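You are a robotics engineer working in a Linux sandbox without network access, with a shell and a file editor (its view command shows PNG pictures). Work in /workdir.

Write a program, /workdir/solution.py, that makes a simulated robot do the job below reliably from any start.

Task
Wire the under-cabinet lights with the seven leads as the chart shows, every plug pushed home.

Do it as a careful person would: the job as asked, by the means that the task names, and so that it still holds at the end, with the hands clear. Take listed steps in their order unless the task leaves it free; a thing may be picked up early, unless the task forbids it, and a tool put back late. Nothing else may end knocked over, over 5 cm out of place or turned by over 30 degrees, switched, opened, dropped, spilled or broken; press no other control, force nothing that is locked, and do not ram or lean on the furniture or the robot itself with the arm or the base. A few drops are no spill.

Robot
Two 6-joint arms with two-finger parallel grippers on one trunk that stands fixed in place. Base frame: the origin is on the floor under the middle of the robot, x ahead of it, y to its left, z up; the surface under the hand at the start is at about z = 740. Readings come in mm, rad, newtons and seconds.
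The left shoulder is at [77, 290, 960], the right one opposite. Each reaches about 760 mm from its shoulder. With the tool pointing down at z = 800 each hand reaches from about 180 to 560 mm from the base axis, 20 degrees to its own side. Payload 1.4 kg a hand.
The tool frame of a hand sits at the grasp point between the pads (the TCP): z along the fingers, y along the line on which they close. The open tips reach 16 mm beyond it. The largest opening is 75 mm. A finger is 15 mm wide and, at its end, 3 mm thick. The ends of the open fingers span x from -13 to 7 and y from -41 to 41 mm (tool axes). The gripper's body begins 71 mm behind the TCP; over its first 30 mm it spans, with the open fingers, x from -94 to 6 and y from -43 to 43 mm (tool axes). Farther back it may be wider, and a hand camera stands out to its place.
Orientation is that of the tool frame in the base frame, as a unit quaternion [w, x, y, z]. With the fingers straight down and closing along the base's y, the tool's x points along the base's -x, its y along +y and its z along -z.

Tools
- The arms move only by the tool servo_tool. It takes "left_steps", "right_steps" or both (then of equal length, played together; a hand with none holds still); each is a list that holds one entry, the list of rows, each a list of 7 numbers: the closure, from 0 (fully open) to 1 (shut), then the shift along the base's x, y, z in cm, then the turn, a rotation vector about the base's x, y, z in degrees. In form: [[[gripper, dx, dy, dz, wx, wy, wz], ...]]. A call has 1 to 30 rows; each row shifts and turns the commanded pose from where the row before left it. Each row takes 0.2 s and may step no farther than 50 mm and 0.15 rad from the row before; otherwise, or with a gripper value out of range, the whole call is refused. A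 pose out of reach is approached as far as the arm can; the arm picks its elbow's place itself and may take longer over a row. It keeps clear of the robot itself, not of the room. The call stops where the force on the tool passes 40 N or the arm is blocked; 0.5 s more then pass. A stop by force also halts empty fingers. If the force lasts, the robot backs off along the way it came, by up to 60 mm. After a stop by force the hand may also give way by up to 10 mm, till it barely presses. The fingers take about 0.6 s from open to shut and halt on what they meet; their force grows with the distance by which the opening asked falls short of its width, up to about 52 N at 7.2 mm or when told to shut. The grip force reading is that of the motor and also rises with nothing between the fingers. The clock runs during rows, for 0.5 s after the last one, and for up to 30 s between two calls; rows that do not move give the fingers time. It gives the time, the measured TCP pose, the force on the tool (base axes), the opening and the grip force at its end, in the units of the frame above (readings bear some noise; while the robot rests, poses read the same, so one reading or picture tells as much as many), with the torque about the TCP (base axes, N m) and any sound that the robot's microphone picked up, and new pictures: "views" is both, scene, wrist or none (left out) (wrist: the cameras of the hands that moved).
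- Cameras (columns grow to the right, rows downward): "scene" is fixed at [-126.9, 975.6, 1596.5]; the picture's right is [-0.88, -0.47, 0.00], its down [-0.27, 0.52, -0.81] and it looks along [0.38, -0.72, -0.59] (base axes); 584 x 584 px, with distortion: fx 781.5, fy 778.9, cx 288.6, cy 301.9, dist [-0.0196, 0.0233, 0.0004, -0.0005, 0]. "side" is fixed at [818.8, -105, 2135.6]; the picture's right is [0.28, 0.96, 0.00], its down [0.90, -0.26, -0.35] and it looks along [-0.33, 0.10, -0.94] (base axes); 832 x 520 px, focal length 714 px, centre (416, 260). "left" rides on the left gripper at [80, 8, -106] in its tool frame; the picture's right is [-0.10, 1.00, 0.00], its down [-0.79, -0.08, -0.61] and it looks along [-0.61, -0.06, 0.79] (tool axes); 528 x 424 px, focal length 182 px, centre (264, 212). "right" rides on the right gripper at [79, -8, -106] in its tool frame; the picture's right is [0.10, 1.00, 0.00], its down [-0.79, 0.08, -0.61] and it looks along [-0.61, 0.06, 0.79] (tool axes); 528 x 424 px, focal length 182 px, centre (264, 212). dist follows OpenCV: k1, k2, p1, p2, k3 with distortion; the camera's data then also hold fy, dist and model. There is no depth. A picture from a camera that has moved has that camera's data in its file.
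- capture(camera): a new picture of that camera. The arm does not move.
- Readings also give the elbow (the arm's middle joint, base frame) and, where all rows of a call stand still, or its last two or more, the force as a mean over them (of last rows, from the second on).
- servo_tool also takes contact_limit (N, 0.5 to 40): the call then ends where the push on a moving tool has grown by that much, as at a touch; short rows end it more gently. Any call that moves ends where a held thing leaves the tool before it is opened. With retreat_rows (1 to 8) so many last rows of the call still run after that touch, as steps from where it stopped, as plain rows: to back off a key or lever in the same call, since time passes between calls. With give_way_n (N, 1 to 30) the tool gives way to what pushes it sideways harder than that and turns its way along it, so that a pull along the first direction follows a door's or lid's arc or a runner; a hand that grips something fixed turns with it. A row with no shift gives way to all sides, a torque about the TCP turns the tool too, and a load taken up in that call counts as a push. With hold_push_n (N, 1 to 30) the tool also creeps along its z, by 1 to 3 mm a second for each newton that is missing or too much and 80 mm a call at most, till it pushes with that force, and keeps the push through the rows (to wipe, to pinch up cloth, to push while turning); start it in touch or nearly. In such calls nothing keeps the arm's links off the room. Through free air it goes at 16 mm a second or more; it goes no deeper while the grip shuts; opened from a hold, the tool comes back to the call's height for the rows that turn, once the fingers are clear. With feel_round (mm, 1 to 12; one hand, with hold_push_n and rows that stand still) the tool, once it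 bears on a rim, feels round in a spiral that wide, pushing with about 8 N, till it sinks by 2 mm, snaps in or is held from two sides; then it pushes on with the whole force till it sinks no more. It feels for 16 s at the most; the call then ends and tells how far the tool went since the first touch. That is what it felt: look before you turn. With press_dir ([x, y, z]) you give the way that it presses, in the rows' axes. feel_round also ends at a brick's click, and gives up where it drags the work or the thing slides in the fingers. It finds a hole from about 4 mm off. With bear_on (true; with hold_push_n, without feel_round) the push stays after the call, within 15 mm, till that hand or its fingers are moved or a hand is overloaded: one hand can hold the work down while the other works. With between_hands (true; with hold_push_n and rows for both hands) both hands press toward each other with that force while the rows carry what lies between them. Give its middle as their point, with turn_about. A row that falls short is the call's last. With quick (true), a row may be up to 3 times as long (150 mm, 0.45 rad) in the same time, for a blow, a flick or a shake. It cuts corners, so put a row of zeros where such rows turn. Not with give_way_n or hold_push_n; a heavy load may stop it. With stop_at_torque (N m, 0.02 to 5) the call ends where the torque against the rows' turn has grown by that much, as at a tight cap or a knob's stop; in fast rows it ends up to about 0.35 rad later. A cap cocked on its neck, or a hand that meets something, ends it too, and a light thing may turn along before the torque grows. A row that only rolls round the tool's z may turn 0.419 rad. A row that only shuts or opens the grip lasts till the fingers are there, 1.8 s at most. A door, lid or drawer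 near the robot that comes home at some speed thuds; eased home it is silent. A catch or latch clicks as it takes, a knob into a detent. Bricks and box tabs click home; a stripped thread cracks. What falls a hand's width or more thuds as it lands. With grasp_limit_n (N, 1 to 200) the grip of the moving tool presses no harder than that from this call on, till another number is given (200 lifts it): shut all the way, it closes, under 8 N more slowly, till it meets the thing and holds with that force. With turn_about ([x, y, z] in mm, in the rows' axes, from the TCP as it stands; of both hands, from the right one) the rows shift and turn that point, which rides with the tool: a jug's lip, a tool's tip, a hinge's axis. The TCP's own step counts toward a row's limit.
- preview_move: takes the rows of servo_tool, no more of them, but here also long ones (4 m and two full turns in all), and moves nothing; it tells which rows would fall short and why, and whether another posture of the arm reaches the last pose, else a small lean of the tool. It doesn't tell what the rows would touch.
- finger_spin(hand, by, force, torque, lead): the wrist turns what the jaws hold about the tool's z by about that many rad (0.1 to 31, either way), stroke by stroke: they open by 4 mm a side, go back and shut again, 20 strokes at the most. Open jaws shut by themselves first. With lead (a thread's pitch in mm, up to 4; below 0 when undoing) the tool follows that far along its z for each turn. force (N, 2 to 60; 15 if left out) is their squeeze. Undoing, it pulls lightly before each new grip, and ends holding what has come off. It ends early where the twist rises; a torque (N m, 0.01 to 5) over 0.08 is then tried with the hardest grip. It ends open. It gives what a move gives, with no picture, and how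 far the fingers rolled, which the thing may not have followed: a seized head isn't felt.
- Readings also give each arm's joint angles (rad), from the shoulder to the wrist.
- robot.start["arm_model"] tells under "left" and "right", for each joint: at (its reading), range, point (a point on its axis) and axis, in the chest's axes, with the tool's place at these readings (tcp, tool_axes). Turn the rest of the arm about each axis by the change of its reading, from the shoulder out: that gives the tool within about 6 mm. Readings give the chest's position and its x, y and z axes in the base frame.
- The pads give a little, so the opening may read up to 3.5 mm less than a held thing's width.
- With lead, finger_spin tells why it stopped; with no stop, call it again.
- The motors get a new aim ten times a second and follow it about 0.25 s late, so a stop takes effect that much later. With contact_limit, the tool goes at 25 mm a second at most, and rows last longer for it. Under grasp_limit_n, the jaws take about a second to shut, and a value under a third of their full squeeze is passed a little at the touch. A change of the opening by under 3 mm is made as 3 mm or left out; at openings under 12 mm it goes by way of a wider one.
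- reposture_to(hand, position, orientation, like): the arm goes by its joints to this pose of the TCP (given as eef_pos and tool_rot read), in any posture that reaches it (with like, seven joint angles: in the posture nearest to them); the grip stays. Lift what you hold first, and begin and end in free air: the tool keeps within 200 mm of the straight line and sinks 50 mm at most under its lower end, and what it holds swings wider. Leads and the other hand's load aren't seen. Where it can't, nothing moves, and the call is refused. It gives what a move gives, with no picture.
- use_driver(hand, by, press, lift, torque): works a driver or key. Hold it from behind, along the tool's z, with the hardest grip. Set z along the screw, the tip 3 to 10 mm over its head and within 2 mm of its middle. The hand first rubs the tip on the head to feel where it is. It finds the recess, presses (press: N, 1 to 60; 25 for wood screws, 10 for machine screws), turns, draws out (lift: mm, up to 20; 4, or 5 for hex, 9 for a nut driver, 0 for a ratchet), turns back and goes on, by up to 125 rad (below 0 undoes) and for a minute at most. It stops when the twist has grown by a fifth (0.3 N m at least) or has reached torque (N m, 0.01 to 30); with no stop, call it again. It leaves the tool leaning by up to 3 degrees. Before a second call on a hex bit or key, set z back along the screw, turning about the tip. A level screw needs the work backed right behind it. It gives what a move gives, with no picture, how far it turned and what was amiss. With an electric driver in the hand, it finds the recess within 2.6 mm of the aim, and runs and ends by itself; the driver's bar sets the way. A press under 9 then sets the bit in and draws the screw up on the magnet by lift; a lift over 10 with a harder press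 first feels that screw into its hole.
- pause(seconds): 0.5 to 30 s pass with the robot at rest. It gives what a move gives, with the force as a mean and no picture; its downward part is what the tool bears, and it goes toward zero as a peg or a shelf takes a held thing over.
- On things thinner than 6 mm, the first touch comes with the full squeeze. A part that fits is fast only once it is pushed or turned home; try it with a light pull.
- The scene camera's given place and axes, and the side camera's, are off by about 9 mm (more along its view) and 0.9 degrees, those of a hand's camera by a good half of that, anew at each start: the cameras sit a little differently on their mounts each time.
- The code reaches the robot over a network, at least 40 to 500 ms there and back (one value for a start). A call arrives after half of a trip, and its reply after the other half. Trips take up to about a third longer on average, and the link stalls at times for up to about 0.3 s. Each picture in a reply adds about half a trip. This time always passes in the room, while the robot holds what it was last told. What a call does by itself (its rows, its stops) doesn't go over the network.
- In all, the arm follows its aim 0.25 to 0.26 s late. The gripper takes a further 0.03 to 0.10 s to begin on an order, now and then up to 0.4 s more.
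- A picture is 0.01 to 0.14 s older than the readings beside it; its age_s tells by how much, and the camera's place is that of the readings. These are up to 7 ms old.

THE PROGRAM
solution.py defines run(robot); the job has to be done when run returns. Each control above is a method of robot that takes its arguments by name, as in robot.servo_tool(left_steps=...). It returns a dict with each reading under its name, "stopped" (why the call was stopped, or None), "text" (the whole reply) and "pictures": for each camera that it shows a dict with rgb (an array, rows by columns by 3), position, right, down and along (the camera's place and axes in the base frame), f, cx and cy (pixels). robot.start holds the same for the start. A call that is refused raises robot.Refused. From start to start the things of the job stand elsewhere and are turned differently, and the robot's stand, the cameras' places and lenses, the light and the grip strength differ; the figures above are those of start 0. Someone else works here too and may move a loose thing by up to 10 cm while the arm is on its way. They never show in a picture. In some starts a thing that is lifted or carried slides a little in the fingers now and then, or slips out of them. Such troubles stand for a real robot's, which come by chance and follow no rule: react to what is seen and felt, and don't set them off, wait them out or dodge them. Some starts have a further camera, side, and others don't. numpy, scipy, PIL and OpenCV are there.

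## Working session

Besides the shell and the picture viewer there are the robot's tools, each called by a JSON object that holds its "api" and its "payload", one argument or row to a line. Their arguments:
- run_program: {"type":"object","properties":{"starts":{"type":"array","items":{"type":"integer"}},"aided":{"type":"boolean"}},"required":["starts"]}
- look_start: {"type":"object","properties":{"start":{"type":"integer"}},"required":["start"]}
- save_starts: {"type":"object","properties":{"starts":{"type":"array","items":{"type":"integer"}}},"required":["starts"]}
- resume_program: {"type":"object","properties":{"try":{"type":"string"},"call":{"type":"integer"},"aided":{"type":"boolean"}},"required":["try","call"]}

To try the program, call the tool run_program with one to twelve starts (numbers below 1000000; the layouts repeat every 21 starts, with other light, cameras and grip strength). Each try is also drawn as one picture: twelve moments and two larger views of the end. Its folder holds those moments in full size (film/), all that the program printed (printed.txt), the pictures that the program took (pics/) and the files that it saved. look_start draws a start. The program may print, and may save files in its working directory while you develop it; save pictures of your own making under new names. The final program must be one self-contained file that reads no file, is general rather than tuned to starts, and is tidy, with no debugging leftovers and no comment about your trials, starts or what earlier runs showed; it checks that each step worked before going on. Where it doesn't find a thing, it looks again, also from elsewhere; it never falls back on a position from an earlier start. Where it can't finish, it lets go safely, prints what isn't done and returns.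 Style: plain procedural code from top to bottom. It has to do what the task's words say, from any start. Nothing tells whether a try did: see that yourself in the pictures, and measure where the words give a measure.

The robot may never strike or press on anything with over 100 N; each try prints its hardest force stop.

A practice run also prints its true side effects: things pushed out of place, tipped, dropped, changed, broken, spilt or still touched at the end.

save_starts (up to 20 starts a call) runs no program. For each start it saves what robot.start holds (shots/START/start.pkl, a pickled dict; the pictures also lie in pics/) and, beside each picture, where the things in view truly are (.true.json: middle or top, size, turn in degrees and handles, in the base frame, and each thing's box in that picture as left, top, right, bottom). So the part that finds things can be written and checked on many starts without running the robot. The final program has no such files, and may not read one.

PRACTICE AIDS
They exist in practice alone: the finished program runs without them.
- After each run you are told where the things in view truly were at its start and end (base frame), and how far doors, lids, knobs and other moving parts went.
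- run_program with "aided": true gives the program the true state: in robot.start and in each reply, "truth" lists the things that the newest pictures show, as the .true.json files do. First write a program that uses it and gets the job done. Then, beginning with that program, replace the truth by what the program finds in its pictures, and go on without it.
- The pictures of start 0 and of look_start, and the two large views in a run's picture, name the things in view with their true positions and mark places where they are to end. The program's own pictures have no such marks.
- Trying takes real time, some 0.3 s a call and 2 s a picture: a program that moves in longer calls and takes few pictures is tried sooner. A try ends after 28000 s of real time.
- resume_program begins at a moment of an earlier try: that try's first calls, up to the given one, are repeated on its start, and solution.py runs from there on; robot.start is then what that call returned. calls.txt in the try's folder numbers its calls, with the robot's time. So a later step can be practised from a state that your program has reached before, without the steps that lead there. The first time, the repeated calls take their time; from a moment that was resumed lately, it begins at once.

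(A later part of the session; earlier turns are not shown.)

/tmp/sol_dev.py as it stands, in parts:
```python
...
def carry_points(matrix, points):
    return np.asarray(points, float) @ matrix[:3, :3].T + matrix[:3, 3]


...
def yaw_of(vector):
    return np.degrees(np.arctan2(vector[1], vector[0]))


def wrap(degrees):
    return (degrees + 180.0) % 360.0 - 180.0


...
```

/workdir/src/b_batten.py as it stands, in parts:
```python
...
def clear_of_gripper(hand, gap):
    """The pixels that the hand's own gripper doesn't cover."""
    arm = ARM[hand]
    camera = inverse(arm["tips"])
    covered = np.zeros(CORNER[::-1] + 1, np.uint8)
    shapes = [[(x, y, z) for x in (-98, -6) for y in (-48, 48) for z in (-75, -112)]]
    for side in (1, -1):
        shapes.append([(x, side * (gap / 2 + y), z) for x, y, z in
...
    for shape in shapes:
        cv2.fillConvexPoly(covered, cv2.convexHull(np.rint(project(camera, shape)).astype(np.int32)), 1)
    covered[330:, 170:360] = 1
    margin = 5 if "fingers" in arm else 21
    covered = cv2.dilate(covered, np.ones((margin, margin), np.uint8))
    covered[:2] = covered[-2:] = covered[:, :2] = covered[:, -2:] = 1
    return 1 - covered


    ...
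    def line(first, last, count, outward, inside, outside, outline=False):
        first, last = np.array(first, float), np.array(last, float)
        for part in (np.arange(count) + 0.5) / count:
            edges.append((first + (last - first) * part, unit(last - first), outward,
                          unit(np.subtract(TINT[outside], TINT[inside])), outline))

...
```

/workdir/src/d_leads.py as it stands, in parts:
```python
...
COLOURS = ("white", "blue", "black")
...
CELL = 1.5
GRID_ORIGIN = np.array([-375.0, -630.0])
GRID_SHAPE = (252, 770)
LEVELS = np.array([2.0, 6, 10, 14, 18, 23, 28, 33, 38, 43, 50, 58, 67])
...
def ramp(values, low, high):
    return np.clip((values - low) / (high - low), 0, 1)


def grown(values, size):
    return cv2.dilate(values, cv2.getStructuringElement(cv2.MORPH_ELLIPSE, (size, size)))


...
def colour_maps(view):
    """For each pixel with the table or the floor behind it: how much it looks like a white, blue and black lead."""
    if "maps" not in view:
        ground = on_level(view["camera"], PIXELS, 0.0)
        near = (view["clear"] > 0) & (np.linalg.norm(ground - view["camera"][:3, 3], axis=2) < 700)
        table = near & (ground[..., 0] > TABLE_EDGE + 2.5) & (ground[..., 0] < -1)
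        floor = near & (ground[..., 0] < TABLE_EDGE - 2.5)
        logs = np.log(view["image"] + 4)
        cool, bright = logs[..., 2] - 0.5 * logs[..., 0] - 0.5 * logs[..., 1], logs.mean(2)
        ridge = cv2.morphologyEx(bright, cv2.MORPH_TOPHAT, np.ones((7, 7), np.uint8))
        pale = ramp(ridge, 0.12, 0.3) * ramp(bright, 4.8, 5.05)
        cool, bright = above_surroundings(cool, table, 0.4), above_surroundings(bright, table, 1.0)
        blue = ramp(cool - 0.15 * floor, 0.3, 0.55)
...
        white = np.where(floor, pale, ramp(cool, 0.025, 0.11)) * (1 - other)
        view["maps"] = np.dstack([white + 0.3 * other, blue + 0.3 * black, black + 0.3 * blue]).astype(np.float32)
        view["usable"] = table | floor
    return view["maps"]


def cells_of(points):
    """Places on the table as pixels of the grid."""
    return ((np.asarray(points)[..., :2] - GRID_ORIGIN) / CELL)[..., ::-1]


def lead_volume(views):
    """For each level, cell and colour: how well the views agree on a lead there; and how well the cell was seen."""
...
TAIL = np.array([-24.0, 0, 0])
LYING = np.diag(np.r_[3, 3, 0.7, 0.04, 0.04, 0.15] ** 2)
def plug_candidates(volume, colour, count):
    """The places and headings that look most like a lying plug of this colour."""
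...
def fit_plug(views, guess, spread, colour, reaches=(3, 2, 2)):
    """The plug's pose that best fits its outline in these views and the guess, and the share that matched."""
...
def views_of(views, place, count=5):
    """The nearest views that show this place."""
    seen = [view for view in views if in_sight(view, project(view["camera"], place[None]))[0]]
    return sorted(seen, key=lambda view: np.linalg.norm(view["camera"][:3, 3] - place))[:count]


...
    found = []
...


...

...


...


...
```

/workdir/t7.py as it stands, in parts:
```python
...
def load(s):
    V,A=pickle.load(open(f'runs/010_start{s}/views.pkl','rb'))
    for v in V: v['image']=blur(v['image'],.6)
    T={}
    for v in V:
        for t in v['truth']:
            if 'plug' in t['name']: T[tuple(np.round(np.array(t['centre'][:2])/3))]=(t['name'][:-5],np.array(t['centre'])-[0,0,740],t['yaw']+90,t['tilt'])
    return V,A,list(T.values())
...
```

View /workdir/v/a.png

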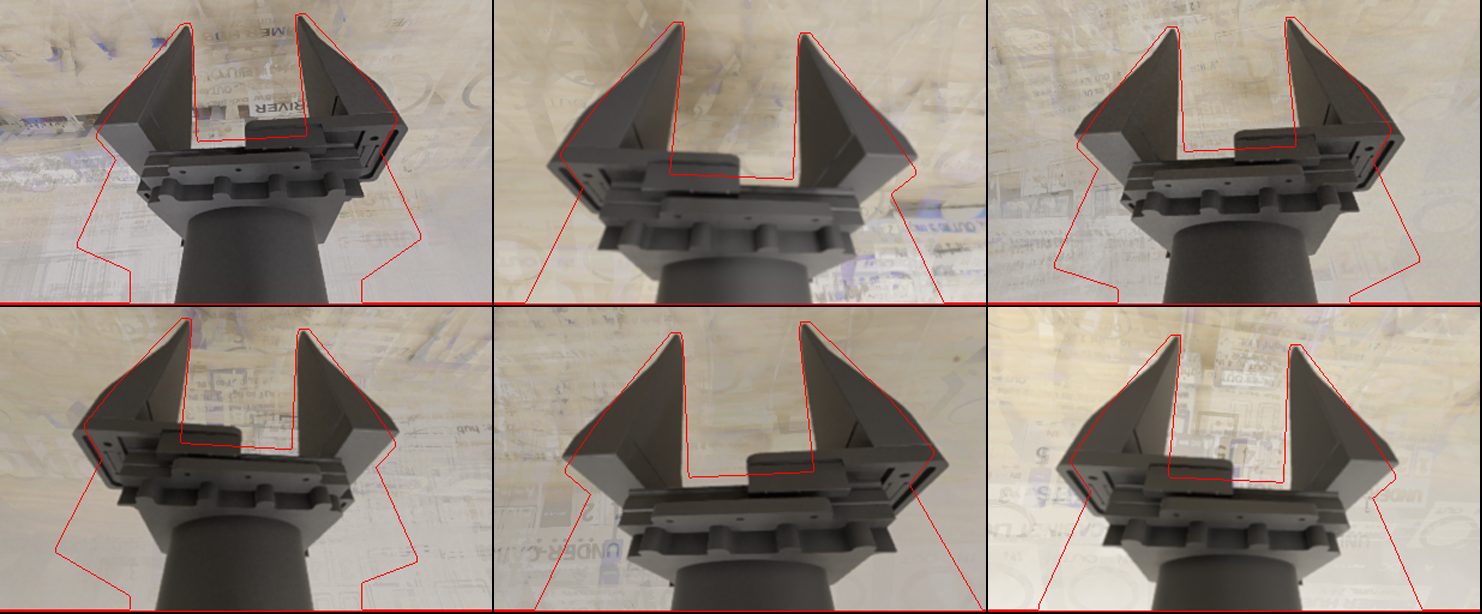

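```bash
cd /workdir; python3 - <<'E'
s=open('src/b_batten.py').read()
s=s.replace('''for y in (-48, 48) for z in (-82, -112)]]''','''for y in (-48, 48) for z in (-75, -112)]]''')
s=s.replace('''                       [(0, 0, 0), (-6, 0, 0), (0, 3, 0), (-90, 0, -82), (0, 0, -82), (0, 17, -60), (0, 19, -80), (-90, 17, -82)]])''','''                       [(0, 0, 0), (-6, 0, 0), (0, 3, 0), (-90, 0, -82), (0, 0, -82), (0, 21, -60), (0, 24, -80),
                        (0, 22, -100), (-90, 17, -82)]])''')
open('src/b_batten.py','w').write(s)
s=open('src/d_leads.py').read()
s=s.replace('''        black = np.where(floor, 0.2, ramp(-bright, 0.35, 0.7) * (1 - grown(blue, 3)))
        other = np.maximum(grown(blue, 7), grown(black * table, 5))
''','''        black = np.maximum(ramp(-bright, 0.5, 0.8), ramp(-bright, 0.15, 0.35) * ramp(cool, 0.03, 0.08))
        black = np.where(floor, 0.2, black * (1 - grown(blue, 5)))
        other = np.maximum(grown(blue, 7), grown(black * table, 3))
''')
s+='''

def find_plugs(views, volume, colour, count):
    """The loose plugs of one colour."""
    found = []
    for plug in plug_candidates(volume, colour, count + 3):
        plug["pose"], share = fit_plug(views_of(views, plug["pose"][:3, 3]), plug["pose"], LYING, colour)
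        plug["score"] += 0.7 * share
        if plug["score"] > 0.62:
            found.append(plug)
    return sorted(found, key=lambda plug: -plug["score"])[:count]


# ---------------------------------------------------------------- cables

CABLE_LENGTH = 330.0
STRIDE = 6.0
BENDS = np.radians([-34, -22, -13, -6, 0, 6, 13, 22, 34])


def first_of_each(keys, most=1):
    """The indices of the first few entries for each key, in their order."""
    order = np.argsort(keys, kind="stable")
    starts = np.flatnonzero(np.r_[True, np.diff(keys[order]) != 0])
    rank = np.arange(len(keys)) - np.repeat(starts, np.diff(np.r_[starts, len(keys)]))
    return np.sort(order[rank < most])


def follow_cable(costs, start, ends):
    """Follows a cable from one plug's tail, many ways at once; gives the cost and path of the best way to each end."""
    place, axis = carry_points(start, TAIL)[None, :2], start[:3, 0]
    level = np.argmin(np.abs(LEVELS - carry_points(start, TAIL)[2]))[None]
    heading, bend, cost, length = np.array([np.arctan2(-axis[1], -axis[0])]), np.zeros(1), np.zeros(1), np.zeros(1)
    trail, best = [(np.c_[place, LEVELS[level]], None)], [(np.inf, 0, 0)] * len(ends)
    for step in range(1, int(1.15 * CABLE_LENGTH / STRIDE)):
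        parent, turn, climb = (part.ravel() for part in np.meshgrid(np.arange(len(cost)), BENDS, (-1, 0, 1), indexing="ij"))
        before, level = level[parent], np.clip(level[parent] + climb, 0, len(LEVELS) - 1)
        heading = heading[parent] + turn
        stride = STRIDE * np.c_[np.cos(heading), np.sin(heading)]
        place = place[parent] + stride
        cost = cost[parent] + (turn / 0.36) ** 2 + ((turn - bend[parent]) / 0.24) ** 2 + 0.3 * np.abs(climb)
        for at, height in ((place - stride / 2, np.minimum(before, level)), (place, level)):
            cell = np.clip(np.rint((at - GRID_ORIGIN) / CELL).astype(int), 0, np.array(GRID_SHAPE) - 1)
            cost += costs[height, cell[:, 0], cell[:, 1]] / 2
        keep = np.flatnonzero(cost < cost.min() + 22)
        keep = keep[np.argsort(cost[keep])]
        spot = np.floor(place[keep] / 3) @ [1, 1000]
        keep = keep[first_of_each((spot * 40 + np.floor(heading[keep] % (2 * np.pi) / 0.2)) * 16 + level[keep])]
        keep = keep[first_of_each(np.floor(place[keep] / 9) @ [1, 1000], 14)][:350]
        length = length[parent[keep]] + np.hypot(STRIDE, 0.7 * (LEVELS[level[keep]] - LEVELS[before[keep]]))
        place, level, heading, bend, cost = place[keep], level[keep], heading[keep], turn[keep], cost[keep]
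        trail.append((np.c_[place, LEVELS[level]], parent[keep]))
        for index, end in enumerate(ends) if step * STRIDE > 0.7 * CABLE_LENGTH else ():
            along, across, up = ((trail[-1][0] - carry_points(end, TAIL)) @ end[:3, :3]).T
            askew = wrap(np.degrees(heading) - yaw_of(end[:3, 0]))
            total = cost + (np.maximum(np.abs(along) - 3, 0) ** 2 + across ** 2) / 8 + (up / 6) ** 2 + (askew / 20) ** 2
            total += np.minimum(((length - along - CABLE_LENGTH) / 9) ** 2, 40)
            if total.min() < best[index][0]:
                best[index] = (total.min(), step, np.argmin(total))
    ways = []
    for total, step, index in best:
        path = []
        for points, parents in trail[step::-1]:
            path.append(points[index])
            index = index if parents is None else parents[index]
        ways.append((total, np.array(path[::-1])))
    return ways


def cable_costs(volume, colour):
    """What it costs to lead a cable of this colour through each cell."""
    likeness = np.clip(volume[..., COLOURS.index(colour)], 0, 0.75)
    return np.log(0.85 / (0.1 + likeness)) + 0.004 * LEVELS[:, None, None].astype(np.float32)


def best_pairs(costs, left):
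    """The pairing of these ends that costs least, and its cost; one may be left over."""
    if len(left) < 2:
        return 0.0, []
    options = [best_pairs(costs, left[1:])] if len(left) % 2 else []
    for other in left[1:]:
        cost, pairs = best_pairs(costs, [end for end in left[1:] if end != other])
        options.append((cost + costs[left[0], other], [(left[0], other)] + pairs))
    return min(options)
'''
open('src/d_leads.py','w').write(s)
E
cat > t9.py <<'E'
from t7 import *
ims=[]
for s in map(int,sys.argv[1:]):
    V,A,T=load(s); vol,w=lead_volume(V); t=time.time()
    top=(vol*(1-LEVELS/150)[:,None,None,None]).max(0); im=np.clip(top@np.array([[255,255,255],[255,90,0],[0,0,255.]]),0,255)*.6
    im=cv2.resize(im.astype(np.uint8),None,fx=2,fy=2); px=lambda p:np.rint(cells_of(p)*2+.5).astype(np.int32)
    for c,n in zip(COLOURS,(10,2,2)):
        P=find_plugs(V,vol,c,n); C=cable_costs(vol,c); W=[follow_cable(C,p['pose'],[q['pose'] for q in P]) for p in P]
        M=np.array([[min(x[0],150) for x in w] for w in W]); M=np.minimum(M,M.T); tot,pairs=best_pairs(M,list(range(len(P))))
        print(s,c,len(P),'minscore %.2f'%min(p['score'] for p in P),end=' ')
        for k,(a,b) in enumerate(pairs):
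            path=min(W[a][b],W[b][a],key=lambda x:x[0])[1]; alt=min([M[i,j] for i in(a,b) for j in range(len(P)) if j not in(a,b)],default=0)
            print('| %.0f %.0f alt %.0f L%.0f z%.0f'%(W[a][b][0],W[b][a][0],alt,np.linalg.norm(np.diff(path,axis=0),axis=1).sum(),path[:,2].max()),end=' ')
            cv2.polylines(im,[px(path)],False,[(0,255,0),(0,255,255),(255,0,255),(255,255,0),(0,128,255)][k],1)
        print()
        for p in P: cv2.line(im,*map(tuple,px(carry_points(p['pose'],[(0,0,0),(22,0,0)])).tolist()),(0,0,255),2)
    print('  time',time.time()-t); ims.append(im[::-1,::-1][30:,40:-40])
cv2.imwrite('v/a.png',np.vstack(ims[:4])); 
if ims[4:]: cv2.imwrite('v/b.png',np.vstack(ims[4:]))
E
python3 t9.py 0 1 4 10 2 5 6 8
```

```text
0 white 10 minscore 0.68 | 18 18 alt 150 L329 z6 | 35 30 alt 71 L335 z6 | 96 185 alt 71 L379 z14 | 16 17 alt 150 L326 z6 | 39 37 alt 103 L335 z6 
0 blue 2 minscore 1.12 | 37 38 alt 0 L347 z10 
0 black 2 minscore 1.02 | 42 43 alt 0 L347 z6 
  time 2.116076946258545
1 white 10 minscore 0.98 | 2596 3606 alt 150 L235 z6 | 29 26 alt 74 L332 z6 | 23 23 alt 74 L326 z6 | 17 16 alt 150 L338 z6 | 18 21 alt 150 L328 z10 
1 blue 2 minscore 1.45 | 21 26 alt 0 L349 z10 
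1 black 2 minscore 1.44 | 2481 4095 alt 0 L236 z10 
  time 2.0989325046539307
4 white 10 minscore 1.12 | 12 13 alt 150 L329 z6 | 19 16 alt 66 L326 z6 | 23 29 alt 93 L335 z6 | 20 20 alt 93 L329 z6 | 21 21 alt 66 L335 z6 
4 blue 2 minscore 1.43 | 16 19 alt 0 L344 z6 
4 black 2 minscore 1.44 | 19 21 alt 0 L347 z10 
  time 2.095231294631958
10 white 10 minscore 1.15 | 9 10 alt 150 L326 z6 | 36 31 alt 69 L337 z6 | 14 16 alt 85 L329 z6 | 23 20 alt 69 L329 z6 | 29 28 alt 85 L330 z6 
10 blue 2 minscore 1.30 | 24 26 alt 0 L347 z6 
10 black 2 minscore 1.34 | 31 30 alt 0 L344 z6 
  time 2.0451879501342773
2 white 10 minscore 1.08 | 18 21 alt 150 L326 z6 | 15 15 alt 59 L338 z6 | 18 21 alt 150 L332 z6 | 14 15 alt 59 L326 z6 | 12 10 alt 150 L332 z10 
2 blue 2 minscore 1.42 | 17 20 alt 0 L344 z6 
2 black 2 minscore 1.21 | 22 21 alt 0 L344 z6 
  time 2.019249200820923
5 white 10 minscore 1.18 | 684 2668 alt 56 L379 z10 | 16 22 alt 150 L326 z6 | 28 32 alt 78 L332 z6 | 18 16 alt 56 L326 z6 | 22 21 alt 78 L326 z6 
5 blue 2 minscore 1.37 | 17 18 alt 0 L344 z6 
5 black 2 minscore 1.28 | 3233 3508 alt 0 L235 z6 
  time 2.1178665161132812
6 white 10 minscore 1.28 | 19 17 alt 80 L332 z10 | 26 25 alt 80 L338 z6 | 16 16 alt 150 L332 z10 | 19 18 alt 18 L341 z6 | 19 15 alt 18 L326 z6 
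6 blue 2 minscore 1.32 | 19 18 alt 0 L344 z6 
6 black 2 minscore 1.29 | 24 21 alt 0 L347 z6 
  time 2.0345349311828613
8 white 10 minscore 1.28 | 13 16 alt 150 L329 z6 | 28 30 alt 69 L331 z10 | 22 19 alt 70 L335 z6 | 24 23 alt 150 L326 z6 | 23 19 alt 69 L326 z6 
8 blue 2 minscore 1.28 | 23 26 alt 0 L347 z10 
8 black 2 minscore 1.22 | 24 20 alt 0 L349 z6 
  time 2.0401105880737305
```

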